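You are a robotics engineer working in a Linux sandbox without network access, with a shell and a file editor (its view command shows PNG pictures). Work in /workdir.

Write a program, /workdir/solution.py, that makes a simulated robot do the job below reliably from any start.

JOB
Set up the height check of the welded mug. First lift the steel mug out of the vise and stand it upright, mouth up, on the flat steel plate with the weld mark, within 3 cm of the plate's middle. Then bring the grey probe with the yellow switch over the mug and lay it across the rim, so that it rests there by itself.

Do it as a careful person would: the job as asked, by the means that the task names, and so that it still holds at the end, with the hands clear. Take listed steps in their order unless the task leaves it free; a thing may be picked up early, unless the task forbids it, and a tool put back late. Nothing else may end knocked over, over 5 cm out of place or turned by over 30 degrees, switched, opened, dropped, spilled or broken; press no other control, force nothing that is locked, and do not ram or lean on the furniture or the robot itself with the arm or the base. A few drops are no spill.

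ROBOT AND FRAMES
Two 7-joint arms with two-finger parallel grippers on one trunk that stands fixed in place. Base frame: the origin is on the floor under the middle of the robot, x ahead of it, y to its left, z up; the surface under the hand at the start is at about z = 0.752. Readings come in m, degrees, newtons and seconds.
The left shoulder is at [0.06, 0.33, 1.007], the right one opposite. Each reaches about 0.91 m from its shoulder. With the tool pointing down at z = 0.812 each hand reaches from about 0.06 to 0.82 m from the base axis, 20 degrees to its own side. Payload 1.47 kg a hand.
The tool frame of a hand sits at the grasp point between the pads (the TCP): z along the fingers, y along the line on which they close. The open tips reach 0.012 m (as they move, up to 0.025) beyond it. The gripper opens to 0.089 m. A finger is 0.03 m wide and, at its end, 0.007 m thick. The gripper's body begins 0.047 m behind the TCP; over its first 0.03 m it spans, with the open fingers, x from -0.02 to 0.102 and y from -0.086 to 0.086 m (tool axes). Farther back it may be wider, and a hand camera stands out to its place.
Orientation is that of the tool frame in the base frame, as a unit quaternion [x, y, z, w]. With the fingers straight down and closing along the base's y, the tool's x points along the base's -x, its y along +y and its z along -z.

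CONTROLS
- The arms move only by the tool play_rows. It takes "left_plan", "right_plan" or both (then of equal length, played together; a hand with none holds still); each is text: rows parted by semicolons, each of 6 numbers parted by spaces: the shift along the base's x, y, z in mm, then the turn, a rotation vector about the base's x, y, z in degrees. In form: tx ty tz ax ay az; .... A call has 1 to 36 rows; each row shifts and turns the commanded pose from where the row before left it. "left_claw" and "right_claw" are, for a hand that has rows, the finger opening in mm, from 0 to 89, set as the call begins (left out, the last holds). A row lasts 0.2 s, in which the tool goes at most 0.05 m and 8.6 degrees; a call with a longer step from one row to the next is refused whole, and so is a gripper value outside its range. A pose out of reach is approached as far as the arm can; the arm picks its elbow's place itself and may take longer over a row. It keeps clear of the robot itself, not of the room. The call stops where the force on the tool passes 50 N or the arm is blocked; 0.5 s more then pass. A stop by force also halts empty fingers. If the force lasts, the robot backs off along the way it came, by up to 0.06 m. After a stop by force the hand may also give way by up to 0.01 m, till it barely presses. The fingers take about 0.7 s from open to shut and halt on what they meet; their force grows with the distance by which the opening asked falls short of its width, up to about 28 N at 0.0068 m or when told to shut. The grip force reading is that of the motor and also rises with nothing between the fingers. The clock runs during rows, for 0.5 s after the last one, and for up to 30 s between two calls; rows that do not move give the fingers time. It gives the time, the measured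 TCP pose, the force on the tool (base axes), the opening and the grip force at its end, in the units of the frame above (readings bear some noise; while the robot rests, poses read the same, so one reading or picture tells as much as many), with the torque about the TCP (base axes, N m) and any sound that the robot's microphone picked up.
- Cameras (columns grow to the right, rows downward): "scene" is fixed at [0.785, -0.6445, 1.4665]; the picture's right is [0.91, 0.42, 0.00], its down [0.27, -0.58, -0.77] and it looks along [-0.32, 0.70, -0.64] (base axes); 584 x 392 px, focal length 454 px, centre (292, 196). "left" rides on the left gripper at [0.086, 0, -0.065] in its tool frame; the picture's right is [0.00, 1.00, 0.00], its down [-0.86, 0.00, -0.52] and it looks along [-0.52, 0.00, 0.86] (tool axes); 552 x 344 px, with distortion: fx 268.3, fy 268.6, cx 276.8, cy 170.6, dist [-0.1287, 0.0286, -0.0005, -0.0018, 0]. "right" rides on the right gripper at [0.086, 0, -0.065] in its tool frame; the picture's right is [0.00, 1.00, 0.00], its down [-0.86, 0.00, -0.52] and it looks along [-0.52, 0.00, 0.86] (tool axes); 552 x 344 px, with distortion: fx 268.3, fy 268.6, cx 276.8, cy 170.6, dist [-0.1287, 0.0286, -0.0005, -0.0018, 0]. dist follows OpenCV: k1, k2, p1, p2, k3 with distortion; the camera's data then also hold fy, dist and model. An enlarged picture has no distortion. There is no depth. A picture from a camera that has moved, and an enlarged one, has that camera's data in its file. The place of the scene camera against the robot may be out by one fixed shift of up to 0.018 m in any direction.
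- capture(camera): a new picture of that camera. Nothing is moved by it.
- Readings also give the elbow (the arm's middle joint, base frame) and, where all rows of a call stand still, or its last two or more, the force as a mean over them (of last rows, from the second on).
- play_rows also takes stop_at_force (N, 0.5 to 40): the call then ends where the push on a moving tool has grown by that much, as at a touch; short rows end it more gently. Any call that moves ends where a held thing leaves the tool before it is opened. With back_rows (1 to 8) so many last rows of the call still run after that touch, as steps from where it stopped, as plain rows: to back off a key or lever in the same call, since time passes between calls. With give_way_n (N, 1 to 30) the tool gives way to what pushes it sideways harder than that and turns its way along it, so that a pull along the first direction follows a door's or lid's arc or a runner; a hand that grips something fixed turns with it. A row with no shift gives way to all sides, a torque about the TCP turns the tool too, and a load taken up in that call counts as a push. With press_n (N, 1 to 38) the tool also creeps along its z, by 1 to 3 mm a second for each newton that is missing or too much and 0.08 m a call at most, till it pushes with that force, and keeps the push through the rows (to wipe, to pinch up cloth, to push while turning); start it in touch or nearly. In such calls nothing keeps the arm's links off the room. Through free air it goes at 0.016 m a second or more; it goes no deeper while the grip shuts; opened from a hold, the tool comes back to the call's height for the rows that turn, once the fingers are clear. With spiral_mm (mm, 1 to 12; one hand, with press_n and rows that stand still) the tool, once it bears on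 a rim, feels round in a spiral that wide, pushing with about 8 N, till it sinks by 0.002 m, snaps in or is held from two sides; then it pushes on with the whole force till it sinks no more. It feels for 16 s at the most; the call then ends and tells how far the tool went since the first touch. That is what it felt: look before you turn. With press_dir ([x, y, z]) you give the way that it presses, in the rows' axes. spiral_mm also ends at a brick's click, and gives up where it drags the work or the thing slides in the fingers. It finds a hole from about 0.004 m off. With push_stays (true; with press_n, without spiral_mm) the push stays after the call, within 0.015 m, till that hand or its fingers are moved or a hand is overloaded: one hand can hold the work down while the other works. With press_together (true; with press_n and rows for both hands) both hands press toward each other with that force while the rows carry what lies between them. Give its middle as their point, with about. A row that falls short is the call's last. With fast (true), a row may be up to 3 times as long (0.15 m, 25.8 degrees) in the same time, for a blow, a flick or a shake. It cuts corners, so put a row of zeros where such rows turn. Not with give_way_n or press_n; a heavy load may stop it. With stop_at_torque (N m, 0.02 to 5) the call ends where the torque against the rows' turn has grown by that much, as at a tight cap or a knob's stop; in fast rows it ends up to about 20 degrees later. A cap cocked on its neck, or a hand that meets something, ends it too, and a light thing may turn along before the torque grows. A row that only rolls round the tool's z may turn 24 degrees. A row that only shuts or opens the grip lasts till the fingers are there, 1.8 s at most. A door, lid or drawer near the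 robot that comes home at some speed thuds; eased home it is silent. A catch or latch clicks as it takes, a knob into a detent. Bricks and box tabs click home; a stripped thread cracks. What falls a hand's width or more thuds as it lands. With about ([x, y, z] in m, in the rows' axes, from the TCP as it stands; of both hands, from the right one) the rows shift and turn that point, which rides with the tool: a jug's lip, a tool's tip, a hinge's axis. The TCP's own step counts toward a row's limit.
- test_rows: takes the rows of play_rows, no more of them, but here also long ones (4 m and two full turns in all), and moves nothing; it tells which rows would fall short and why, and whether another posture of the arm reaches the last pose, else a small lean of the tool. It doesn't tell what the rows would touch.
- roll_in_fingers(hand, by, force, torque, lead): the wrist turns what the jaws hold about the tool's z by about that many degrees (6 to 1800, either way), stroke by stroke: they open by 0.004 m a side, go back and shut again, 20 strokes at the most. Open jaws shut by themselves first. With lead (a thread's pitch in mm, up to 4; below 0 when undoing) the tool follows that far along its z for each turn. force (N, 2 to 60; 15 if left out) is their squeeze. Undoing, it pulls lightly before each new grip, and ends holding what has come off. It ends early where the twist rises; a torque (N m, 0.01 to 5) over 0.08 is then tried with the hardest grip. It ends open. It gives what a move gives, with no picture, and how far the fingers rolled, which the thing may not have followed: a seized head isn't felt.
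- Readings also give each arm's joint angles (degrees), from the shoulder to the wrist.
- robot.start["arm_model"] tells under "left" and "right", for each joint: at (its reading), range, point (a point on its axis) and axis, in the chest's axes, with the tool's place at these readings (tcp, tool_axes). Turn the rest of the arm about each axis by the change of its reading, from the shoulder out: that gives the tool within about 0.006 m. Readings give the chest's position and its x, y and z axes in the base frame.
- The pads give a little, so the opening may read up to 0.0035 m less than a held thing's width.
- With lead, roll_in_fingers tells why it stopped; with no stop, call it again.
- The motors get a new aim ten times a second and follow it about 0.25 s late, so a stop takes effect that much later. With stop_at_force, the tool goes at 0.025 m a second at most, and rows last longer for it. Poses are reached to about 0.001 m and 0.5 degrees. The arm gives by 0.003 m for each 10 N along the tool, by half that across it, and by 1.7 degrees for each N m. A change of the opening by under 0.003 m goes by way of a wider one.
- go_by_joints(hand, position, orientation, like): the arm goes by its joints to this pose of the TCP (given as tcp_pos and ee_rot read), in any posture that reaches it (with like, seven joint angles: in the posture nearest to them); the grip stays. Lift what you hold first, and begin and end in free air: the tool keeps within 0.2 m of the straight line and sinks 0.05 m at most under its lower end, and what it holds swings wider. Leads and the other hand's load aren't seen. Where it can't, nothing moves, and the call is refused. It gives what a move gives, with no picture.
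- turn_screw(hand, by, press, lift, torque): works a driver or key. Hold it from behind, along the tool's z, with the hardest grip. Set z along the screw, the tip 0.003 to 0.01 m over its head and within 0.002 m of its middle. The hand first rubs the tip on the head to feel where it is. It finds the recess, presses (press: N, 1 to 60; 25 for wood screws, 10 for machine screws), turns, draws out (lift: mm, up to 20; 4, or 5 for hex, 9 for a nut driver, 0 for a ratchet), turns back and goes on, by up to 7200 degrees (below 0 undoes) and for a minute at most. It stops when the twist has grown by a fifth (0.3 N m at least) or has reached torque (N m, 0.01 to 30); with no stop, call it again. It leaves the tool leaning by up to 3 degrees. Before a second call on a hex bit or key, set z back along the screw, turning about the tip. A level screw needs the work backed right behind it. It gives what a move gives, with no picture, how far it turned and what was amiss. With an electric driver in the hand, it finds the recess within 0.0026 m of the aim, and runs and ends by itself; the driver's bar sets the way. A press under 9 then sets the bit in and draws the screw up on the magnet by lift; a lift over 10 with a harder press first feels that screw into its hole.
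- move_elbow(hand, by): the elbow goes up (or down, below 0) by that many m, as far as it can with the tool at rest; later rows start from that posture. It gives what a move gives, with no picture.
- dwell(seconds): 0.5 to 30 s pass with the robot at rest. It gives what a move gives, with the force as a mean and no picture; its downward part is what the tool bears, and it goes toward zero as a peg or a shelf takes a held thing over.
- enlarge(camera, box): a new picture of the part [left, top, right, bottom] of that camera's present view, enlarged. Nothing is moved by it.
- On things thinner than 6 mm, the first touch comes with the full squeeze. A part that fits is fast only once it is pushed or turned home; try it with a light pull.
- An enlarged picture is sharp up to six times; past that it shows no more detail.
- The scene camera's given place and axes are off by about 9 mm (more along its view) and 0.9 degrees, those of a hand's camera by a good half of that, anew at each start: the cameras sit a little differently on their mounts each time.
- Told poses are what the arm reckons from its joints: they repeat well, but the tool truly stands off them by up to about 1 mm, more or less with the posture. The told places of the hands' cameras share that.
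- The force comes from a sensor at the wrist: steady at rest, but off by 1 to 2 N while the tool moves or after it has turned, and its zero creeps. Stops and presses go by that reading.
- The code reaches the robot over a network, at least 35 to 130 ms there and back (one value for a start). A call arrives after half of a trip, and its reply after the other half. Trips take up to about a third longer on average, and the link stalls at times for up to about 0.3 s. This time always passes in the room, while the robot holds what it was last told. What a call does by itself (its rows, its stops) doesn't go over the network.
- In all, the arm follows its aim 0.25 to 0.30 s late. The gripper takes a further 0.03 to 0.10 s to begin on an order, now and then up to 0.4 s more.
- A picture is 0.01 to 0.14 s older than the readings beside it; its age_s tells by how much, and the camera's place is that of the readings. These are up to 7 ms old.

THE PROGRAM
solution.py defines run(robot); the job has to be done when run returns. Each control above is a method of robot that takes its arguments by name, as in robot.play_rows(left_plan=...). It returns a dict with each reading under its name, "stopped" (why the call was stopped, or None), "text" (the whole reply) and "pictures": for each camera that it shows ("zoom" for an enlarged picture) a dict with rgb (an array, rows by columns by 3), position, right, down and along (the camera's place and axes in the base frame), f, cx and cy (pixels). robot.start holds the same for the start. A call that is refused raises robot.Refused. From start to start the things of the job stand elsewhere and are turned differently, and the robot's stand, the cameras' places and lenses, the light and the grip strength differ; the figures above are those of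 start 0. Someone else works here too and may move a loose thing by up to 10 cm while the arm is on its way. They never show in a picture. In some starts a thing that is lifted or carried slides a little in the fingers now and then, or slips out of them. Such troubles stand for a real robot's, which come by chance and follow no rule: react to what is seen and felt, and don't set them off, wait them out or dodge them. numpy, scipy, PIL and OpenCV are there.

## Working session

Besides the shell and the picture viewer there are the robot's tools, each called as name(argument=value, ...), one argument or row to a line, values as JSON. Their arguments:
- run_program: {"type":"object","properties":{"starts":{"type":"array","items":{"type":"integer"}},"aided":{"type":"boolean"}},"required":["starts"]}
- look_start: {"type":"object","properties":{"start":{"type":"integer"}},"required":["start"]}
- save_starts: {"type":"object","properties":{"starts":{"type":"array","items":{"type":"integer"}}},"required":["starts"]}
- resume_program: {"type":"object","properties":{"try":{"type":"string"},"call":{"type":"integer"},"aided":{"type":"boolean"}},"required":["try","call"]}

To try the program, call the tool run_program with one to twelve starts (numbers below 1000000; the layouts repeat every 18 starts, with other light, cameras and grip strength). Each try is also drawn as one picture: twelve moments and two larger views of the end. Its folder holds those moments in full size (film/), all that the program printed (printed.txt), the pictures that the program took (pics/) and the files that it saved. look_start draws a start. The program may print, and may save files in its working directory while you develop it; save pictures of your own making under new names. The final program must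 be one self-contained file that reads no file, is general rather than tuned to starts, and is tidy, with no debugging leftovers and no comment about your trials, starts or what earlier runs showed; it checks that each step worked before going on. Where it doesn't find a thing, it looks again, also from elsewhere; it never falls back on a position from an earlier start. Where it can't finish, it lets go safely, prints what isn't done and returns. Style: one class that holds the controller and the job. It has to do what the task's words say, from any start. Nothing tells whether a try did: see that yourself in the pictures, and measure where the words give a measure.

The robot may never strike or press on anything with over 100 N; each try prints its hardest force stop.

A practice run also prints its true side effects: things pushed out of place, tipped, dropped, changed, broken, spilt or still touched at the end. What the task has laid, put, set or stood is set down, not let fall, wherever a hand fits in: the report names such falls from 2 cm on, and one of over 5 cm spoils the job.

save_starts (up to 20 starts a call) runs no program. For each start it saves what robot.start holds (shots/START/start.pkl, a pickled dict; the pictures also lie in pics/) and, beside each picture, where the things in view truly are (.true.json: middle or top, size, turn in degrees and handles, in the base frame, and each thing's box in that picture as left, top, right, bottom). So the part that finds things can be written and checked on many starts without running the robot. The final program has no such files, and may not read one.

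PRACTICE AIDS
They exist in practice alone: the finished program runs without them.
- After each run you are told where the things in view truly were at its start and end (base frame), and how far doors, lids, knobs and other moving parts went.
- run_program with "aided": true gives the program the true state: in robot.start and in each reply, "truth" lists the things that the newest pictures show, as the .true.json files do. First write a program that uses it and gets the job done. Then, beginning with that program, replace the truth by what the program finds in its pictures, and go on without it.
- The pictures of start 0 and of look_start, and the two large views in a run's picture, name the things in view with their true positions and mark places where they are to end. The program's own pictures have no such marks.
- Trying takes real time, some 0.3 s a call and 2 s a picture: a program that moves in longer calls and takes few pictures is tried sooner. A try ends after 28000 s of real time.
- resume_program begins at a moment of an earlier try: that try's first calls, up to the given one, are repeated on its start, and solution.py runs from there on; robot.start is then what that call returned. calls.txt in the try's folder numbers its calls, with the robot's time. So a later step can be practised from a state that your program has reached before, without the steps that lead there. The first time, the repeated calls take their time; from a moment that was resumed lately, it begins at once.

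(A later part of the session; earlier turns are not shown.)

View /workdir/runs/030_start142/film.png

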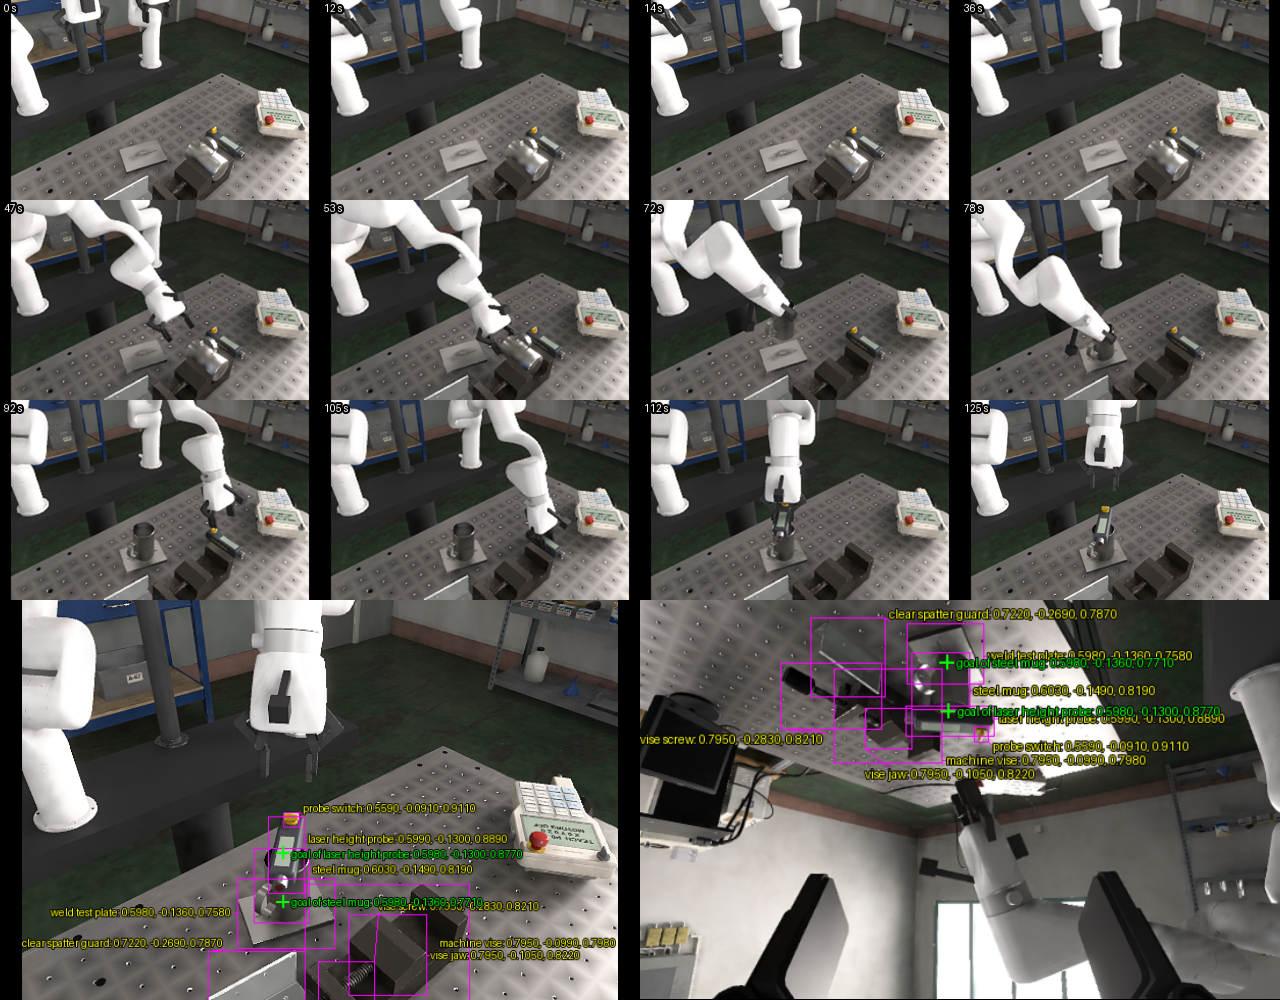

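run_program(
  starts=[5005,7021,9013,11147,20317,31009,42011,53003,64601,75229,86413,97531],
)

```text
start 5005: the program ran to its end; ended at 121 s after 95 calls; force stops 0; side effects: none; picture: runs/031_start5005/film.png
truly, at the start (base frame, m): steel mug middle [0.786, -0.089, 0.856], turned 90.0 degrees; weld test plate middle [0.514, -0.061, 0.758], turned -65.0 degrees; laser height probe middle [0.745, 0.07, 0.767], turned 0.0 degrees
truly, at the end (base frame, m): steel mug middle [0.504, -0.07, 0.819], turned -136.0 degrees; weld test plate middle [0.514, -0.061, 0.758], turned -65.0 degrees; laser height probe middle [0.519, -0.056, 0.889], turned 0.0 degrees; probe switch middle [0.463, -0.056, 0.911], turned to 0.0 degrees (shut 0.0, open 60.0); vise jaw middle [0.795, -0.155, 0.822], slid to 0.0 (shut -0.07, open 0.036); machine vise middle [0.795, -0.149, 0.798], turned -90.0 degrees; clear spatter guard middle [0.722, -0.319, 0.787], turned -96.0 degrees
truly, parts that move: vise jaw slides from -70 (shut) to 36 (open) mm: 0 at the start, 0 to 0 on the way, 0 at the end; probe switch turns from 0 (shut) to 60 (open) degrees: 0 at the start, 0 to 0 on the way, 0 at the end; vise screw turns from 0 (shut) to 360 (open) degrees: 0 at the start, 0 to 0 on the way, 0 at the end; pendant stop button slides from 0 (shut) to 6 (open) mm: 0 at the start, 0 to 0 on the way, 0 at the end; pendant enabling button slides from 0 (shut) to 3 (open) mm: -0 at the start, -0 to -0 on the way, -0 at the end; RUN key slides from 0 (shut) to 2 (open) mm: -0 at the start, -0 to -0 on the way, -0 at the end; pendant mode switch turns from 0 (shut) to 60 (open) degrees: 0 at the start, 0 to 0 on the way, 0 at the end; SPEED key slides from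 0 (shut) to 2 (open) mm: -0 at the start, -0 to -0 on the way, -0 at the end
The mug stands on the plate and the probe lies across its rim.

start 7021: the program ran to its end; ended at 149 s after 128 calls; force stops 0; side effects: none; picture: runs/031_start7021/film.png
truly, at the start (base frame, m): steel mug middle [0.786, -0.089, 0.856], turned 90.0 degrees; weld test plate middle [0.514, -0.061, 0.758], turned -65.0 degrees; laser height probe middle [0.746, 0.07, 0.767], turned 0.0 degrees
truly, at the end (base frame, m): steel mug middle [0.524, -0.07, 0.819], turned -46.0 degrees; weld test plate middle [0.514, -0.061, 0.758], turned -65.0 degrees; laser height probe middle [0.511, -0.057, 0.889], turned 0.0 degrees; probe switch middle [0.455, -0.057, 0.911], turned to 0.0 degrees (shut 0.0, open 60.0); vise jaw middle [0.795, -0.155, 0.822], slid to 0.0 (shut -0.07, open 0.036); machine vise middle [0.795, -0.149, 0.798], turned -90.0 degrees; clear spatter guard middle [0.722, -0.319, 0.787], turned -96.0 degrees
truly, parts that move: vise jaw slides from -70 (shut) to 36 (open) mm: 0 at the start, 0 to 0 on the way, 0 at the end; probe switch turns from 0 (shut) to 60 (open) degrees: 0 at the start, 0 to 0 on the way, 0 at the end; vise screw turns from 0 (shut) to 360 (open) degrees: 0 at the start, 0 to 0 on the way, 0 at the end; pendant stop button slides from 0 (shut) to 6 (open) mm: 0 at the start, 0 to 0 on the way, 0 at the end; pendant enabling button slides from 0 (shut) to 3 (open) mm: -0 at the start, -0 to -0 on the way, -0 at the end; RUN key slides from 0 (shut) to 2 (open) mm: -0 at the start, -0 to -0 on the way, -0 at the end; pendant mode switch turns from 0 (shut) to 60 (open) degrees: 0 at the start, 0 to 0 on the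 way, 0 at the end; SPEED key slides from 0 (shut) to 2 (open) mm: -0 at the start, -0 to -0 on the way, -0 at the end
Setback: the probe slipped out of the fingers.
The mug stands on the plate and the probe lies across its rim.

start 9013: the program ran to its end; ended at 126 s after 96 calls; force stops 0; side effects: none; picture: runs/031_start9013/film.png
truly, at the start (base frame, m): steel mug middle [0.786, -0.039, 0.856], turned 90.0 degrees; weld test plate middle [0.487, -0.251, 0.758], turned -145.0 degrees; laser height probe middle [0.745, 0.12, 0.767], turned 0.0 degrees
truly, at the end (base frame, m): steel mug middle [0.495, -0.246, 0.819], turned 31.0 degrees; weld test plate middle [0.487, -0.251, 0.758], turned -145.0 degrees; laser height probe middle [0.48, -0.255, 0.889], turned -44.0 degrees; probe switch middle [0.44, -0.216, 0.911], turned to 0.0 degrees (shut 0.0, open 60.0); clear spatter guard middle [0.722, -0.269, 0.787], turned -96.0 degrees; vise screw middle [0.795, -0.283, 0.821], turned to 0.0 degrees (shut 0.0, open 360.0); vise jaw middle [0.795, -0.105, 0.822], slid to 0.0 (shut -0.07, open 0.036); machine vise middle [0.795, -0.099, 0.798], turned -90.0 degrees
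truly, parts that move: vise jaw slides from -70 (shut) to 36 (open) mm: 0 at the start, 0 to 0 on the way, 0 at the end; probe switch turns from 0 (shut) to 60 (open) degrees: 0 at the start, 0 to 0 on the way, 0 at the end; vise screw turns from 0 (shut) to 360 (open) degrees: 0 at the start, 0 to 0 on the way, 0 at the end; pendant stop button slides from 0 (shut) to 6 (open) mm: 0 at the start, 0 to 0 on the way, 0 at the end; pendant enabling button slides from 0 (shut) to 3 (open) mm: -0 at the start, -0 to -0 on the way, -0 at the end; RUN key slides from 0 (shut) to 2 (open) mm: -0 at the start, -0 to -0 on the way, -0 at the end; pendant mode switch turns from 0 (shut) to 60 (open) degrees: 0 at the start, 0 to 0 on the way, 0 at the end; SPEED key slides from 0 (shut) to 2 (open) mm: -0 at the start, -0 to -0 on the way, -0 at the end
The mug stands on the plate and the probe lies across its rim.

start 11147: the program ran to its end; ended at 116 s after 91 calls; force stops 0; side effects: none; picture: runs/031_start11147/film.png
truly, at the start (base frame, m): steel mug middle [0.654, 0.528, 0.856], turned 135.0 degrees; weld test plate middle [0.479, 0.247, 0.758], turned -45.0 degrees; laser height probe middle [0.513, 0.612, 0.767], turned 45.0 degrees; probe switch middle [0.474, 0.573, 0.789], turned to 0.0 degrees (shut 0.0, open 60.0)
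truly, at the end (base frame, m): steel mug middle [0.476, 0.259, 0.819], turned 104.0 degrees; weld test plate middle [0.479, 0.247, 0.758], turned -45.0 degrees; laser height probe middle [0.479, 0.238, 0.889], turned 45.0 degrees; probe switch middle [0.44, 0.199, 0.911], turned to 0.0 degrees (shut 0.0, open 60.0); clear spatter guard middle [0.771, 0.32, 0.787], turned -51.0 degrees; vise jaw middle [0.707, 0.488, 0.822], slid to 0.0 (shut -0.07, open 0.036); machine vise middle [0.703, 0.492, 0.798], turned -45.0 degrees; vise screw middle [0.833, 0.362, 0.821], turned to 0.0 degrees (shut 0.0, open 360.0)
truly, parts that move: probe switch turns from 0 (shut) to 60 (open) degrees: 0 at the start, 0 to 0 on the way, 0 at the end; vise jaw slides from -70 (shut) to 36 (open) mm: 0 at the start, 0 to 0 on the way, 0 at the end; vise screw turns from 0 (shut) to 360 (open) degrees: 0 at the start, 0 to 0 on the way, 0 at the end; pendant stop button slides from 0 (shut) to 6 (open) mm: 0 at the start, 0 to 0 on the way, 0 at the end; pendant enabling button slides from 0 (shut) to 3 (open) mm: -0 at the start, -0 to -0 on the way, -0 at the end; RUN key slides from 0 (shut) to 2 (open) mm: -0 at the start, -0 to -0 on the way, -0 at the end; pendant mode switch turns from 0 (shut) to 60 (open) degrees: 0 at the start, 0 to 0 on the way, 0 at the end; SPEED key slides from 0 (shut) to 2 (open) mm: -0 at the start, -0 to -0 on the way, -0 at the end
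The mug stands on the plate and the probe lies across its rim.

start 20317: the program ran to its end; ended at 167 s after 133 calls; force stops 0; side effects: none; picture: runs/031_start20317/film.png
truly, at the start (base frame, m): steel mug middle [0.786, -0.039, 0.856], turned 90.0 degrees; weld test plate middle [0.487, -0.251, 0.758], turned -145.0 degrees; laser height probe middle [0.745, 0.12, 0.767], turned 0.0 degrees; probe switch middle [0.69, 0.12, 0.789], turned to 0.0 degrees (shut 0.0, open 60.0); clear spatter guard middle [0.722, -0.269, 0.787], turned -96.0 degrees
truly, at the end (base frame, m): steel mug middle [0.501, -0.245, 0.819], turned 29.0 degrees; weld test plate middle [0.487, -0.251, 0.758], turned -145.0 degrees; laser height probe middle [0.485, -0.256, 0.889], turned 31.0 degrees; probe switch middle [0.437, -0.285, 0.911], turned to 0.0 degrees (shut 0.0, open 60.0); clear spatter guard middle [0.722, -0.269, 0.787], turned -96.0 degrees; vise screw middle [0.795, -0.283, 0.821], turned to 0.0 degrees (shut 0.0, open 360.0); vise jaw middle [0.795, -0.105, 0.822], slid to 0.0 (shut -0.07, open 0.036); machine vise middle [0.795, -0.099, 0.798], turned -90.0 degrees
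truly, parts that move: probe switch turns from 0 (shut) to 60 (open) degrees: 0 at the start, 0 to 0 on the way, 0 at the end; vise jaw slides from -70 (shut) to 36 (open) mm: 0 at the start, 0 to 0 on the way, 0 at the end; vise screw turns from 0 (shut) to 360 (open) degrees: 0 at the start, 0 to 0 on the way, 0 at the end; pendant stop button slides from 0 (shut) to 6 (open) mm: 0 at the start, 0 to 0 on the way, 0 at the end; pendant enabling button slides from 0 (shut) to 3 (open) mm: -0 at the start, -0 to -0 on the way, -0 at the end; RUN key slides from 0 (shut) to 2 (open) mm: -0 at the start, -0 to -0 on the way, -0 at the end; pendant mode switch turns from 0 (shut) to 60 (open) degrees: 0 at the start, 0 to 0 on the way, 0 at the end; SPEED key slides from 0 (shut) to 2 (open) mm: -0 at the start, -0 to -0 on the way, -0 at the end
Setback: the probe slipped out of the fingers.
The mug stands on the plate and the probe lies across its rim.

start 31009: the program ran to its end; ended at 126 s after 94 calls; force stops 0; side effects: none; picture: runs/031_start31009/film.png
truly, at the start (base frame, m): steel mug middle [0.786, -0.039, 0.856], turned 90.0 degrees; weld test plate middle [0.487, -0.251, 0.758], turned -145.0 degrees; laser height probe middle [0.746, 0.12, 0.767], turned 0.0 degrees
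truly, at the end (base frame, m): steel mug middle [0.498, -0.245, 0.819], turned 32.0 degrees; weld test plate middle [0.487, -0.251, 0.758], turned -145.0 degrees; laser height probe middle [0.481, -0.256, 0.889], turned -45.0 degrees; probe switch middle [0.442, -0.217, 0.911], turned to 0.0 degrees (shut 0.0, open 60.0); clear spatter guard middle [0.722, -0.269, 0.787], turned -96.0 degrees; vise screw middle [0.795, -0.283, 0.821], turned to 0.0 degrees (shut 0.0, open 360.0); vise jaw middle [0.795, -0.105, 0.822], slid to 0.0 (shut -0.07, open 0.036); machine vise middle [0.795, -0.099, 0.798], turned -90.0 degrees
truly, parts that move: vise jaw slides from -70 (shut) to 36 (open) mm: 0 at the start, 0 to 0 on the way, 0 at the end; probe switch turns from 0 (shut) to 60 (open) degrees: 0 at the start, 0 to 0 on the way, 0 at the end; vise screw turns from 0 (shut) to 360 (open) degrees: 0 at the start, 0 to 0 on the way, 0 at the end; pendant stop button slides from 0 (shut) to 6 (open) mm: 0 at the start, 0 to 0 on the way, 0 at the end; pendant enabling button slides from 0 (shut) to 3 (open) mm: -0 at the start, -0 to -0 on the way, -0 at the end; RUN key slides from 0 (shut) to 2 (open) mm: -0 at the start, -0 to -0 on the way, -0 at the end; pendant mode switch turns from 0 (shut) to 60 (open) degrees: 0 at the start, 0 to 0 on the way, 0 at the end; SPEED key slides from 0 (shut) to 2 (open) mm: -0 at the start, -0 to -0 on the way, -0 at the end
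The mug stands on the plate and the probe lies across its rim.

start 42011: the program ran to its end; ended at 126 s after 96 calls; force stops 0; side effects: none; picture: runs/031_start42011/film.png
truly, at the start (base frame, m): steel mug middle [0.786, -0.089, 0.856], turned 90.0 degrees; weld test plate middle [0.524, -0.222, 0.758], turned -168.0 degrees; laser height probe middle [0.745, 0.07, 0.767], turned 0.0 degrees
truly, at the end (base frame, m): steel mug middle [0.531, -0.213, 0.819], turned 59.0 degrees; weld test plate middle [0.524, -0.222, 0.758], turned -168.0 degrees; laser height probe middle [0.523, -0.232, 0.889], turned -45.0 degrees; probe switch middle [0.483, -0.193, 0.911], turned to 0.0 degrees (shut 0.0, open 60.0); clear spatter guard middle [0.722, -0.319, 0.787], turned -96.0 degrees; vise jaw middle [0.795, -0.155, 0.822], slid to 0.0 (shut -0.07, open 0.036); vise screw middle [0.795, -0.333, 0.821], turned to 0.0 degrees (shut 0.0, open 360.0); machine vise middle [0.795, -0.149, 0.798], turned -90.0 degrees
truly, parts that move: vise jaw slides from -70 (shut) to 36 (open) mm: 0 at the start, 0 to 0 on the way, 0 at the end; probe switch turns from 0 (shut) to 60 (open) degrees: 0 at the start, 0 to 0 on the way, 0 at the end; vise screw turns from 0 (shut) to 360 (open) degrees: 0 at the start, 0 to 0 on the way, 0 at the end; pendant stop button slides from 0 (shut) to 6 (open) mm: 0 at the start, 0 to 0 on the way, 0 at the end; pendant enabling button slides from 0 (shut) to 3 (open) mm: -0 at the start, -0 to -0 on the way, -0 at the end; RUN key slides from 0 (shut) to 2 (open) mm: -0 at the start, -0 to -0 on the way, -0 at the end; pendant mode switch turns from 0 (shut) to 60 (open) degrees: 0 at the start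, 0 to 0 on the way, 0 at the end; SPEED key slides from 0 (shut) to 2 (open) mm: -0 at the start, -0 to -0 on the way, -0 at the end
The mug stands on the plate and the probe lies across its rim.

start 53003: the program ran to its end; ended at 175 s after 161 calls; force stops 0; side effects: none; picture: runs/031_start53003/film.png
truly, at the start (base frame, m): steel mug middle [0.786, -0.039, 0.856], turned 90.0 degrees; weld test plate middle [0.543, -0.033, 0.758], turned -106.0 degrees; laser height probe middle [0.746, 0.12, 0.767], turned 0.0 degrees
truly, at the end (base frame, m): steel mug middle [0.552, -0.044, 0.819], turned -60.0 degrees; weld test plate middle [0.543, -0.033, 0.758], turned -106.0 degrees; laser height probe middle [0.542, -0.026, 0.889], turned -15.0 degrees; probe switch middle [0.489, -0.011, 0.867], turned to 0.0 degrees (shut 0.0, open 60.0); vise jaw middle [0.795, -0.105, 0.822], slid to 0.0 (shut -0.07, open 0.036); machine vise middle [0.795, -0.099, 0.798], turned -90.0 degrees; clear spatter guard middle [0.722, -0.269, 0.787], turned -96.0 degrees; pendant enabling button middle [0.755, 0.295, 0.796], slid to -0.0 (shut 0.0, open 0.003); pendant stop button middle [0.81, 0.271, 0.836], slid to 0.0 (shut 0.0, open 0.006)
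truly, parts that move: vise jaw slides from -70 (shut) to 36 (open) mm: 0 at the start, 0 to 0 on the way, 0 at the end; probe switch turns from 0 (shut) to 60 (open) degrees: 0 at the start, 0 to 0.1 on the way, 0 at the end; vise screw turns from 0 (shut) to 360 (open) degrees: 0 at the start, 0 to 0 on the way, 0 at the end; pendant stop button slides from 0 (shut) to 6 (open) mm: 0 at the start, 0 to 0 on the way, 0 at the end; pendant enabling button slides from 0 (shut) to 3 (open) mm: -0 at the start, -0 to -0 on the way, -0 at the end; RUN key slides from 0 (shut) to 2 (open) mm: -0 at the start, -0 to -0 on the way, -0 at the end; pendant mode switch turns from 0 (shut) to 60 (open) degrees: 0 at the start, 0 to 0 on the way, 0 at the end; SPEED key slides from 0 (shut) to 2 (open) mm: -0 at the start, -0 to -0 on the way, -0 at the end
Setback: the probe slipped out of the fingers.
Setback: the probe slipped out of the fingers.
The mug stands on the plate and the probe lies across its rim.

start 64601: the program ran to its end; ended at 121 s after 96 calls; force stops 0; side effects: none; picture: runs/031_start64601/film.png
truly, at the start (base frame, m): steel mug middle [0.786, -0.089, 0.856], turned 90.0 degrees; weld test plate middle [0.524, -0.222, 0.758], turned -168.0 degrees; laser height probe middle [0.746, 0.07, 0.767], turned 0.0 degrees
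truly, at the end (base frame, m): steel mug middle [0.535, -0.23, 0.819], turned -31.0 degrees; weld test plate middle [0.524, -0.222, 0.758], turned -168.0 degrees; laser height probe middle [0.519, -0.218, 0.889], turned -45.0 degrees; probe switch middle [0.48, -0.178, 0.911], turned to 0.0 degrees (shut 0.0, open 60.0); clear spatter guard middle [0.722, -0.319, 0.787], turned -96.0 degrees; vise jaw middle [0.795, -0.155, 0.822], slid to 0.0 (shut -0.07, open 0.036); vise screw middle [0.795, -0.333, 0.821], turned to 0.0 degrees (shut 0.0, open 360.0); machine vise middle [0.795, -0.149, 0.798], turned -90.0 degrees
truly, parts that move: vise jaw slides from -70 (shut) to 36 (open) mm: 0 at the start, 0 to 0 on the way, 0 at the end; probe switch turns from 0 (shut) to 60 (open) degrees: 0 at the start, 0 to 0 on the way, 0 at the end; vise screw turns from 0 (shut) to 360 (open) degrees: 0 at the start, 0 to 0 on the way, 0 at the end; pendant stop button slides from 0 (shut) to 6 (open) mm: 0 at the start, 0 to 0 on the way, 0 at the end; pendant enabling button slides from 0 (shut) to 3 (open) mm: -0 at the start, -0 to -0 on the way, -0 at the end; RUN key slides from 0 (shut) to 2 (open) mm: -0 at the start, -0 to -0 on the way, -0 at the end; pendant mode switch turns from 0 (shut) to 60 (open) degrees: 0 at the start, 0 to 0 on the way, 0 at the end; SPEED key slides from 0 (shut) to 2 (open) mm: -0 at the start, -0 to -0 on the way, -0 at the end
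The mug stands on the plate and the probe lies across its rim.

start 75229: the program ran to its end; ended at 151 s after 128 calls; force stops 0; side effects: none; picture: runs/031_start75229/film.png
truly, at the start (base frame, m): steel mug middle [0.686, 0.011, 0.856], turned 90.0 degrees; weld test plate middle [0.45, -0.216, 0.758], turned 155.0 degrees; laser height probe middle [0.645, 0.17, 0.767], turned 0.0 degrees; probe switch middle [0.59, 0.17, 0.789], turned to 0.0 degrees (shut 0.0, open 60.0)
truly, at the end (base frame, m): steel mug middle [0.467, -0.216, 0.819], turned 3.0 degrees; weld test plate middle [0.45, -0.216, 0.758], turned 155.0 degrees; laser height probe middle [0.45, -0.215, 0.889], turned -45.0 degrees; probe switch middle [0.411, -0.175, 0.911], turned to 0.0 degrees (shut 0.0, open 60.0); clear spatter guard middle [0.622, -0.219, 0.787], turned -96.0 degrees; vise screw middle [0.695, -0.233, 0.821], turned to 0.0 degrees (shut 0.0, open 360.0); vise jaw middle [0.695, -0.055, 0.822], slid to 0.0 (shut -0.07, open 0.036); machine vise middle [0.695, -0.049, 0.798], turned -90.0 degrees
truly, parts that move: probe switch turns from 0 (shut) to 60 (open) degrees: 0 at the start, 0 to 0 on the way, 0 at the end; vise jaw slides from -70 (shut) to 36 (open) mm: 0 at the start, 0 to 0 on the way, 0 at the end; vise screw turns from 0 (shut) to 360 (open) degrees: 0 at the start, 0 to 0 on the way, 0 at the end; pendant stop button slides from 0 (shut) to 6 (open) mm: 0 at the start, 0 to 0 on the way, 0 at the end; pendant enabling button slides from 0 (shut) to 3 (open) mm: -0 at the start, -0 to -0 on the way, -0 at the end; RUN key slides from 0 (shut) to 2 (open) mm: -0 at the start, -0 to -0 on the way, -0 at the end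; pendant mode switch turns from 0 (shut) to 60 (open) degrees: 0 at the start, 0 to 0 on the way, 0 at the end; SPEED key slides from 0 (shut) to 2 (open) mm: -0 at the start, -0 to -0 on the way, -0 at the end
Setback: the probe slipped out of the fingers.
The mug stands on the plate and the probe lies across its rim.

start 86413: the program ran to its end; ended at 125 s after 95 calls; force stops 0; side effects: none; picture: runs/031_start86413/film.png
truly, at the start (base frame, m): steel mug middle [0.786, -0.039, 0.856], turned 90.0 degrees; weld test plate middle [0.487, -0.251, 0.758], turned -145.0 degrees; laser height probe middle [0.745, 0.12, 0.767], turned 0.0 degrees
truly, at the end (base frame, m): steel mug middle [0.499, -0.244, 0.819], turned 31.0 degrees; weld test plate middle [0.487, -0.251, 0.758], turned -145.0 degrees; laser height probe middle [0.482, -0.256, 0.889], turned -44.0 degrees; probe switch middle [0.442, -0.218, 0.911], turned to 0.0 degrees (shut 0.0, open 60.0); clear spatter guard middle [0.722, -0.269, 0.787], turned -96.0 degrees; vise screw middle [0.795, -0.283, 0.821], turned to 0.0 degrees (shut 0.0, open 360.0); vise jaw middle [0.795, -0.105, 0.822], slid to 0.0 (shut -0.07, open 0.036); machine vise middle [0.795, -0.099, 0.798], turned -90.0 degrees
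truly, parts that move: vise jaw slides from -70 (shut) to 36 (open) mm: 0 at the start, 0 to 0 on the way, 0 at the end; probe switch turns from 0 (shut) to 60 (open) degrees: 0 at the start, 0 to 0 on the way, 0 at the end; vise screw turns from 0 (shut) to 360 (open) degrees: 0 at the start, 0 to 0 on the way, 0 at the end; pendant stop button slides from 0 (shut) to 6 (open) mm: 0 at the start, 0 to 0 on the way, 0 at the end; pendant enabling button slides from 0 (shut) to 3 (open) mm: -0 at the start, -0 to -0 on the way, -0 at the end; RUN key slides from 0 (shut) to 2 (open) mm: -0 at the start, -0 to -0 on the way, -0 at the end; pendant mode switch turns from 0 (shut) to 60 (open) degrees: 0 at the start, 0 to 0 on the way, 0 at the end; SPEED key slides from 0 (shut) to 2 (open) mm: -0 at the start, -0 to -0 on the way, -0 at the end
The mug stands on the plate and the probe lies across its rim.

start 97531: the program ran to its end; ended at 129 s after 95 calls; force stops 0; side effects: none; picture: runs/031_start97531/film.png
truly, at the start (base frame, m): steel mug middle [0.686, 0.011, 0.856], turned 90.0 degrees; weld test plate middle [0.45, -0.216, 0.758], turned 155.0 degrees; laser height probe middle [0.645, 0.17, 0.767], turned 0.0 degrees; probe switch middle [0.59, 0.17, 0.789], turned to 0.0 degrees (shut 0.0, open 60.0)
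truly, at the end (base frame, m): steel mug middle [0.464, -0.216, 0.819], turned 0.0 degrees; weld test plate middle [0.45, -0.216, 0.758], turned 155.0 degrees; laser height probe middle [0.443, -0.218, 0.889], turned -44.0 degrees; probe switch middle [0.403, -0.179, 0.911], turned to 0.0 degrees (shut 0.0, open 60.0); clear spatter guard middle [0.622, -0.219, 0.787], turned -96.0 degrees; vise screw middle [0.695, -0.233, 0.821], turned to 0.0 degrees (shut 0.0, open 360.0); vise jaw middle [0.695, -0.055, 0.822], slid to 0.0 (shut -0.07, open 0.036); machine vise middle [0.695, -0.049, 0.798], turned -90.0 degrees
truly, parts that move: probe switch turns from 0 (shut) to 60 (open) degrees: 0 at the start, 0 to 0 on the way, 0 at the end; vise jaw slides from -70 (shut) to 36 (open) mm: 0 at the start, 0 to 0 on the way, 0 at the end; vise screw turns from 0 (shut) to 360 (open) degrees: 0 at the start, 0 to 0 on the way, 0 at the end; pendant stop button slides from 0 (shut) to 6 (open) mm: 0 at the start, 0 to 0 on the way, 0 at the end; pendant enabling button slides from 0 (shut) to 3 (open) mm: -0 at the start, -0 to -0 on the way, -0 at the end; RUN key slides from 0 (shut) to 2 (open) mm: -0 at the start, -0 to -0 on the way, -0 at the end; pendant mode switch turns from 0 (shut) to 60 (open) degrees: 0 at the start, 0 to 0 on the way, 0 at the end; SPEED key slides from 0 (shut) to 2 (open) mm: -0 at the start, -0 to -0 on the way, -0 at the end
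The mug stands on the plate and the probe lies across its rim.
```

View /workdir/runs/031_start53003/film.png

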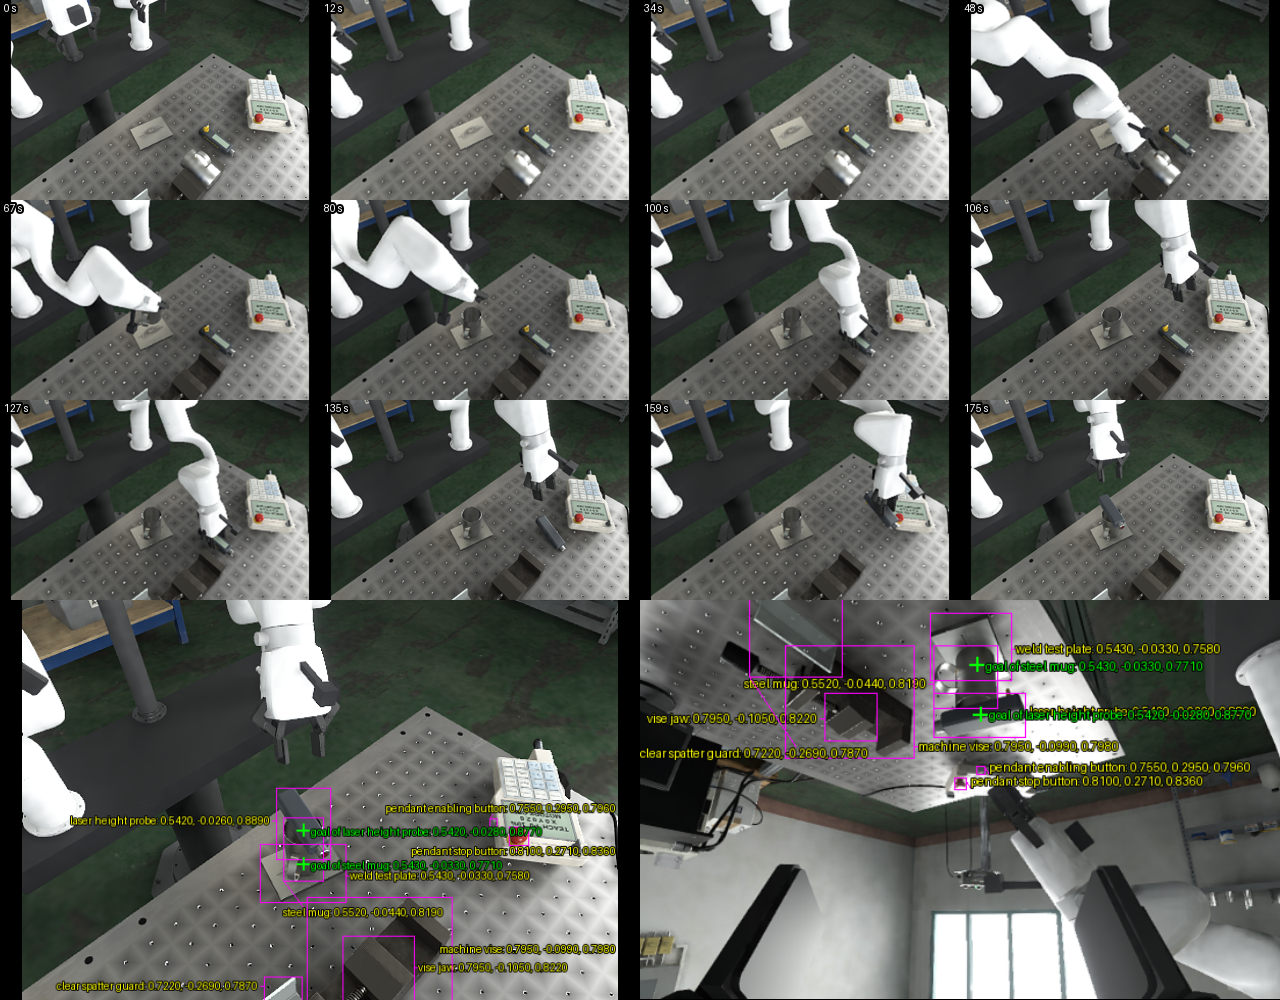

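```bash
cd /workdir; cat dev/mkres.sh dev/snap.py dev/dropp.py dev/tail.py; grep -v 'enlarge\|capture' runs/031_start53003/calls.txt | sed -n '25,80p' | tr '\n' ';'
```

```text
#!/bin/bash
# mkres.sh run n
cd /workdir/dev; python - <<P
import pickle
d=pickle.load(open('/tmp/snap/$1_$2.pkl','rb')); d.pop('bare'); d.pop('load')
d['state']={k:v for k,v in d['state'].items() if k not in('truth','text')}
open('/tmp/snapdata.py','w').write('\nSNAP = '+repr(pickle.dumps(d))+'\n')
P
./build.sh dev /tmp/snapdata.py res.py
# snap.py run n1 n2 ... : replays the run with its own solution and pickles the job's state just before call n+1
import sys,pickle,cv2,os,numpy as np,copy
run=sys.argv[1]; Ns=sorted(map(int,sys.argv[2:]))
L=pickle.load(open(f'/workdir/runs/{run}/log.pkl','rb'))['log']
def fat(r):
    r=dict(r)
    if r.get('pictures'): r['pictures']={k:{**p,'rgb':cv2.imdecode(p['rgb'],1)} for k,p in r['pictures'].items()}
    return r
os.makedirs('/tmp/snap',exist_ok=True); os.chdir('/tmp/snap')
G={'__name__':'sol'}; exec(open(f'/workdir/runs/{run}/solution.py').read(),G)
KEYS='state command mounts grid scene_registered bare known vise mug_touched load set_down fallen setbacks'.split()
class Rb:
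    Refused=type('Refused',(Exception,),{}); start=fat(L[0][2]); i=0
    def __getattr__(s,name):
        def f(**k):
            if s.i in Ns:
                d={a:getattr(job,a) for a in KEYS}; d['state']={a:b for a,b in d['state'].items() if a!='pictures'}
                pickle.dump(d,open(f'/tmp/snap/{run}_{s.i}.pkl','wb')); print('saved',s.i)
            s.i+=1
            if s.i>Ns[-1] or L[s.i][0]!=name: print('end at',s.i,name,L[s.i][0]); sys.stdout.flush(); os._exit(0)
            return fat(L[s.i][2])
        return f
job=G['HeightCheck'](Rb()); job.run()


_B3 = HeightCheck
class HeightCheck(_B3):
    """dev only: tilts the hand and opens the fingers once on the probe's way"""
    def bear(s, *poses, **k):
        if s.load.name == 'probe' and len(poses) == 9 and not hasattr(s, 'dropped'):
            s.dropped = True
            r = np.random.default_rng(int(s.robot.start['pictures']['scene']['rgb'].astype(int).sum()) % 100000 + 1)
            n = int(r.choice([0, 0, 0, 0, 1, 2, 3])); h = s.load.hand
            s.move(h, *poses[:n + 1]); c = s.command[h]; o = shift(c[:3, 3]); a = s.known['probe'][:3, 0]
            roll, pitch, yaw = r.choice([-1, 1]) * r.uniform(25, 55), r.uniform(-10, 25), r.uniform(-40, 40)
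            s.move(h, o @ turn(Z, yaw) @ turn(a, roll) @ np.linalg.inv(o) @ c @ turn(Y, pitch)); s.P('DROP', n, roll, pitch, yaw); print('DROP', n, round(roll))
            s.call('play_rows', **{h + '_plan': '0 0 0 0 0 0', h + '_claw': 60})
            s.move(h, shift(0.02 * Z) @ s.command[h]); s.move(h, shift(0.02 * Z) @ c); s.fingers(h, 0)
            poses = [s.command[h]]
        return _B3.bear(s, *poses, **k)


# ======== DEV ONLY
import pickle, time, traceback
_Base = HeightCheck
class HeightCheck(_Base):
    def __init__(s, robot):
        s.out = open('long.txt', 'w'); s.log = []; s.T = {}; s.t0 = time.time(); s.n = 0; s.rec = []
        s.eat(robot.start)
        s.log.append(('start', {}, s.slim(robot.start)))
        _Base.__init__(s, robot)
    def P(s, *a):
        print('[%d %.0fs/%.0f]' % (s.n, s.state['clock'], time.time() - s.t0), *a, file=s.out); s.out.flush()
    def eat(s, r):
        for t in r.get('truth') or []: s.T[t['name'].split()[-1] if 'mode' not in t['name'] else 'm'] = t
    def slim(s, r):
        r = dict(r)
        if r.get('pictures'):
            r['pictures'] = {k: {**p, 'rgb': cv2.imencode('.png', np.ascontiguousarray(p['rgb']))[1]} for k, p in r['pictures'].items()}
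        return r
    def call(s, control, **k):
        s.n += 1
        try: r = _Base.call(s, control, **k)
        except Exception as e:
            s.P('REFUSED', control, k, e); raise
        s.eat(r); s.log.append((control, k, s.slim(r)))
        if control in ('play_rows', 'go_by_joints'):
            h = k.get('hand') or ('left' if 'left_plan' in k else 'right'); st = s.state
            s.P(control[:4], h, {a: b for a, b in k.items() if a in ('stop_at_force', h + '_claw')}, st[h + '_tcp_pos'], 'F', st[h + '_force'], 'gap', st[h + '_finger_gap'],
                'q', np.round(st[h + '_joint angles']).astype(int).tolist(), (r.get('stopped') or '')[:70])
        return r
    def err(s, name, pose):
        t = s.T.get(name.split()[-1])
        if not t or 'pendant' in name: return np.round(pose[:3, 3] * 1000).tolist()
        off = {'mug': 0.0195 * X, 'probe': 0.008 * X, 'plate': NONE}[name.split()[-1]]
        return np.round((place(pose, off) - t['centre']) * 1000).astype(int).tolist()
    def note(s, name, fits, views):
        fits = sorted(fits, key=lambda f: -f.points)
        s.rec.append((s.n, name, [(f.pose, f.points, f.quality) for f in fits], dict(s.mounts), dict(s.T)))
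        s.P('FIT', name, len(views), ' '.join('%.0f/%.2f@%d' % (f.points, f.quality, 1000 * apart(f.pose, fits[0].pose)[0]) for f in fits[:5]),
            *(['err', s.err(name, fits[0].pose), 'tilt %.0f' % np.degrees(np.arccos(np.clip(fits[0].pose[2, 2], -1, 1))), s.T.get(name.split()[-1], {}).get('tilt')] if fits else []))
    def find(s, name, *a, **k):
        p = _Base.find(s, name, *a, **k)
        s.P('   ->', name, None if p is None else s.err(name, p.pose))
        return p
    def plan(s, name, goals):
        p = _Base.plan(s, name, goals)
        s.P('PLAN', name, p and (p.hand, 'z', p.ready[:3, 2].round(2).tolist(), 'x', p.ready[:3, 0].round(2).tolist(), np.degrees(p.joints).round().tolist(), 'turn %.0f' % apart(s.known[name], p.goal)[1], 'at', (1000 * place(np.linalg.inv(s.known[name]), p.tool[:3, 3])).round().tolist()))
        return p
    def let_go(s):
        s.P('LETGO'); _Base.let_go(s)
    def run(s):
        try: _Base.run(s)
        except Exception:
            print(traceback.format_exc()[-1500:])
        finally:
            s.P('END', {c: ((m[:3] * 1000).round().tolist(), np.degrees(m[3:]).round(1).tolist()) for c, m in s.mounts.items()})
            pickle.dump(dict(log=s.log, rec=s.rec), open('log.pkl', 'wb'))
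63 85.3 s go_by_joints;64 87.3 s play_rows;68 90.5 s play_rows;69 91.5 s play_rows;73 94.4 s play_rows;74 95.2 s play_rows;75 98.1 s play_rows;76 99.6 s play_rows;77 101.8 s play_rows;78 103.1 s play_rows;79 104.9 s play_rows;80 106.2 s play_rows;96 113.1 s go_by_joints;97 114.8 s play_rows;101 118.6 s play_rows;102 119.5 s play_rows;106 123.2 s play_rows;107 123.9 s play_rows;108 126.9 s play_rows;109 128.6 s play_rows;110 131.2 s play_rows;111 132.4 s play_rows;112 134.0 s play_rows;113 135.1 s play_rows;129 141.2 s go_by_joints;130 142.9 s play_rows;134 146.4 s play_rows;135 147.3 s play_rows;139 150.3 s play_rows;140 151.1 s play_rows;141 154.0 s play_rows;142 155.5 s play_rows;143 158.7 s play_rows;147 163.2 s play_rows;151 165.2 s play_rows;152 167.7 s play_rows;156 169.9 s play_rows;157 171.3 s play_rows;161 174.9 s play_rows;
```

```bash
cd /workdir && python - <<'E'
import numpy as np
from PIL import Image
R={5005:((.504,-.07),(.514,-.061),(.519,-.056),-136),7021:((.524,-.07),(.514,-.061),(.511,-.057),-46),9013:((.495,-.246),(.487,-.251),(.48,-.255),31),
11147:((.476,.259),(.479,.247),(.479,.238),104),20317:((.501,-.245),(.487,-.251),(.485,-.256),29),31009:((.498,-.245),(.487,-.251),(.481,-.256),32),
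42011:((.531,-.213),(.524,-.222),(.523,-.232),59),53003:((.552,-.044),(.543,-.033),(.542,-.026),-60),64601:((.535,-.23),(.524,-.222),(.519,-.218),-31),
75229:((.467,-.216),(.45,-.216),(.45,-.215),3),86413:((.499,-.244),(.487,-.251),(.482,-.256),31),97531:((.464,-.216),(.45,-.216),(.443,-.218),0)}
for k,(m,p,q,a) in R.items():
    m,p,q=map(np.array,(m,p,q)); ax=m-.0195*np.array([np.cos(np.radians(a)),np.sin(np.radians(a))])
    print(k,'middle-plate %.0f  axis-plate %.0f  probe-axis %.0f mm'%tuple(1000*np.linalg.norm(v) for v in (m-p,ax-p,q-ax)))
out=Image.new('RGB',(1280,1200))
for i,s in enumerate((7021,20317,75229)):
    out.paste(Image.open(f'runs/031_start{s}/film.png').crop((0,200,1280,600)),(0,400*i))
out.save('dev/slips_031.png')
E
grep -c Setback runs/029_*/printed.txt runs/030_*/printed.txt runs/031_*/printed.txt | grep -v ':0'; cmp solution.py runs/031_start53003/solution.py && cmp solution.py runs/029_start126/solution.py && echo unchanged
```

```text
5005 middle-plate 13  axis-plate 6  probe-axis 1 mm
7021 middle-plate 13  axis-plate 6  probe-axis 1 mm
9013 middle-plate 9  axis-plate 10  probe-axis 2 mm
11147 middle-plate 12  axis-plate 7  probe-axis 3 mm
20317 middle-plate 15  axis-plate 5  probe-axis 2 mm
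31009 middle-plate 13  axis-plate 7  probe-axis 1 mm
42011 middle-plate 11  axis-plate 8  probe-axis 3 mm
53003 middle-plate 14  axis-plate 6  probe-axis 1 mm
64601 middle-plate 14  axis-plate 6  probe-axis 2 mm
75229 middle-plate 17  axis-plate 3  probe-axis 3 mm
86413 middle-plate 14  axis-plate 6  probe-axis 2 mm
97531 middle-plate 14  axis-plate 6  probe-axis 3 mm
runs/029_start127/printed.txt:2
runs/029_start131/printed.txt:1
runs/031_start20317/printed.txt:1
runs/031_start53003/printed.txt:2
runs/031_start7021/printed.txt:1
runs/031_start75229/printed.txt:1
unchanged
```

View /workdir/dev/slips_031.png

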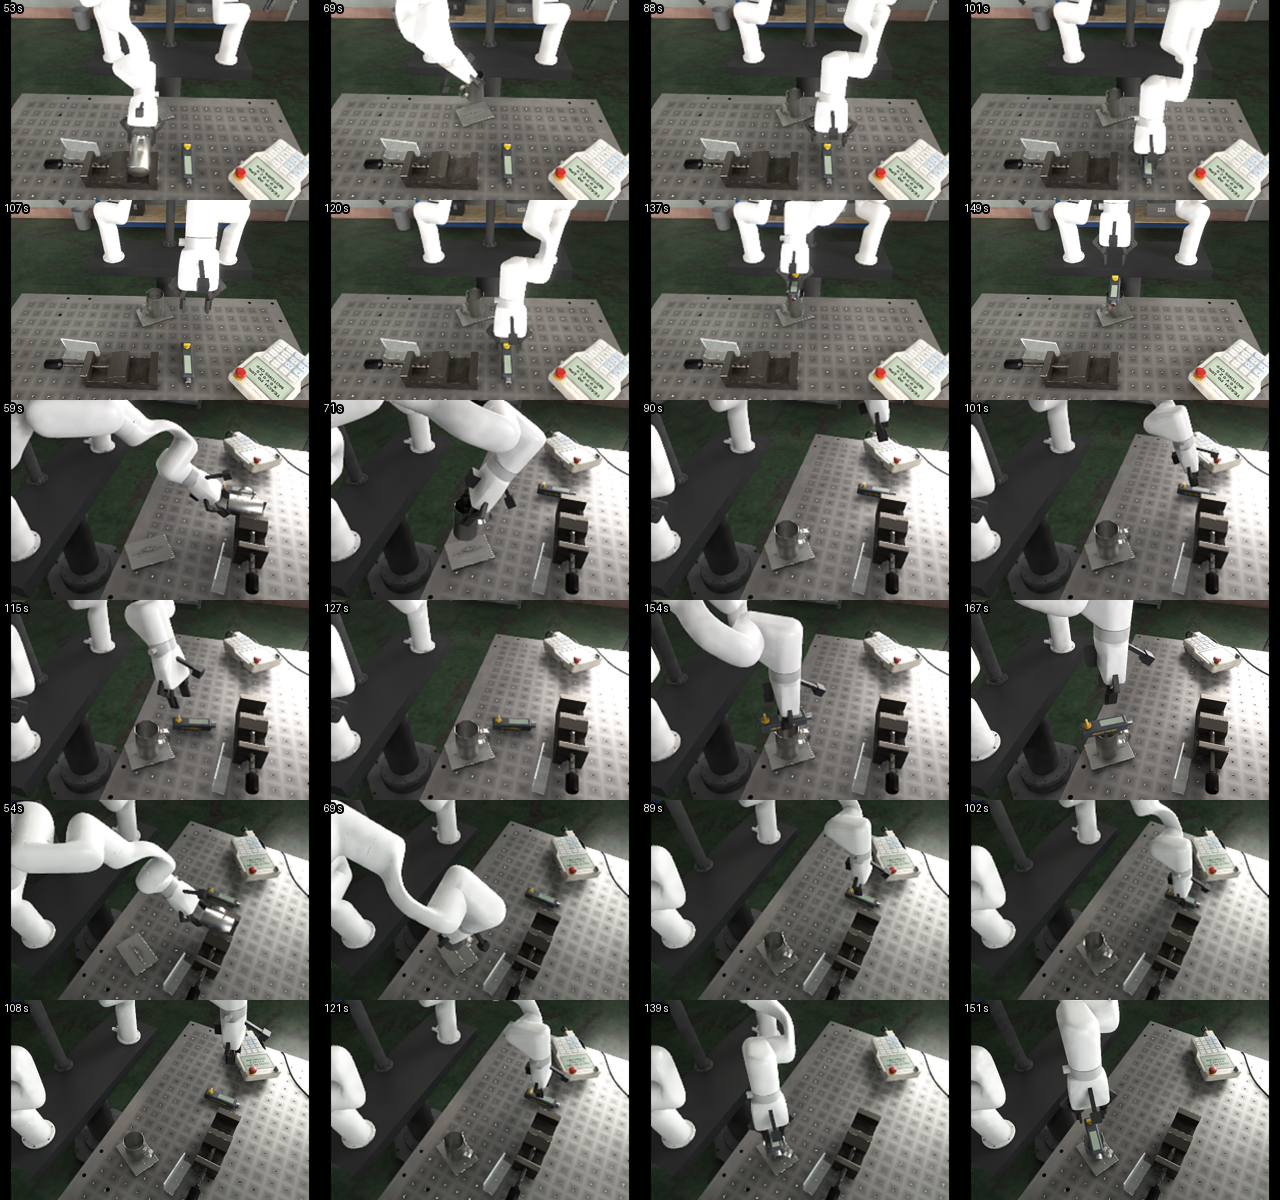

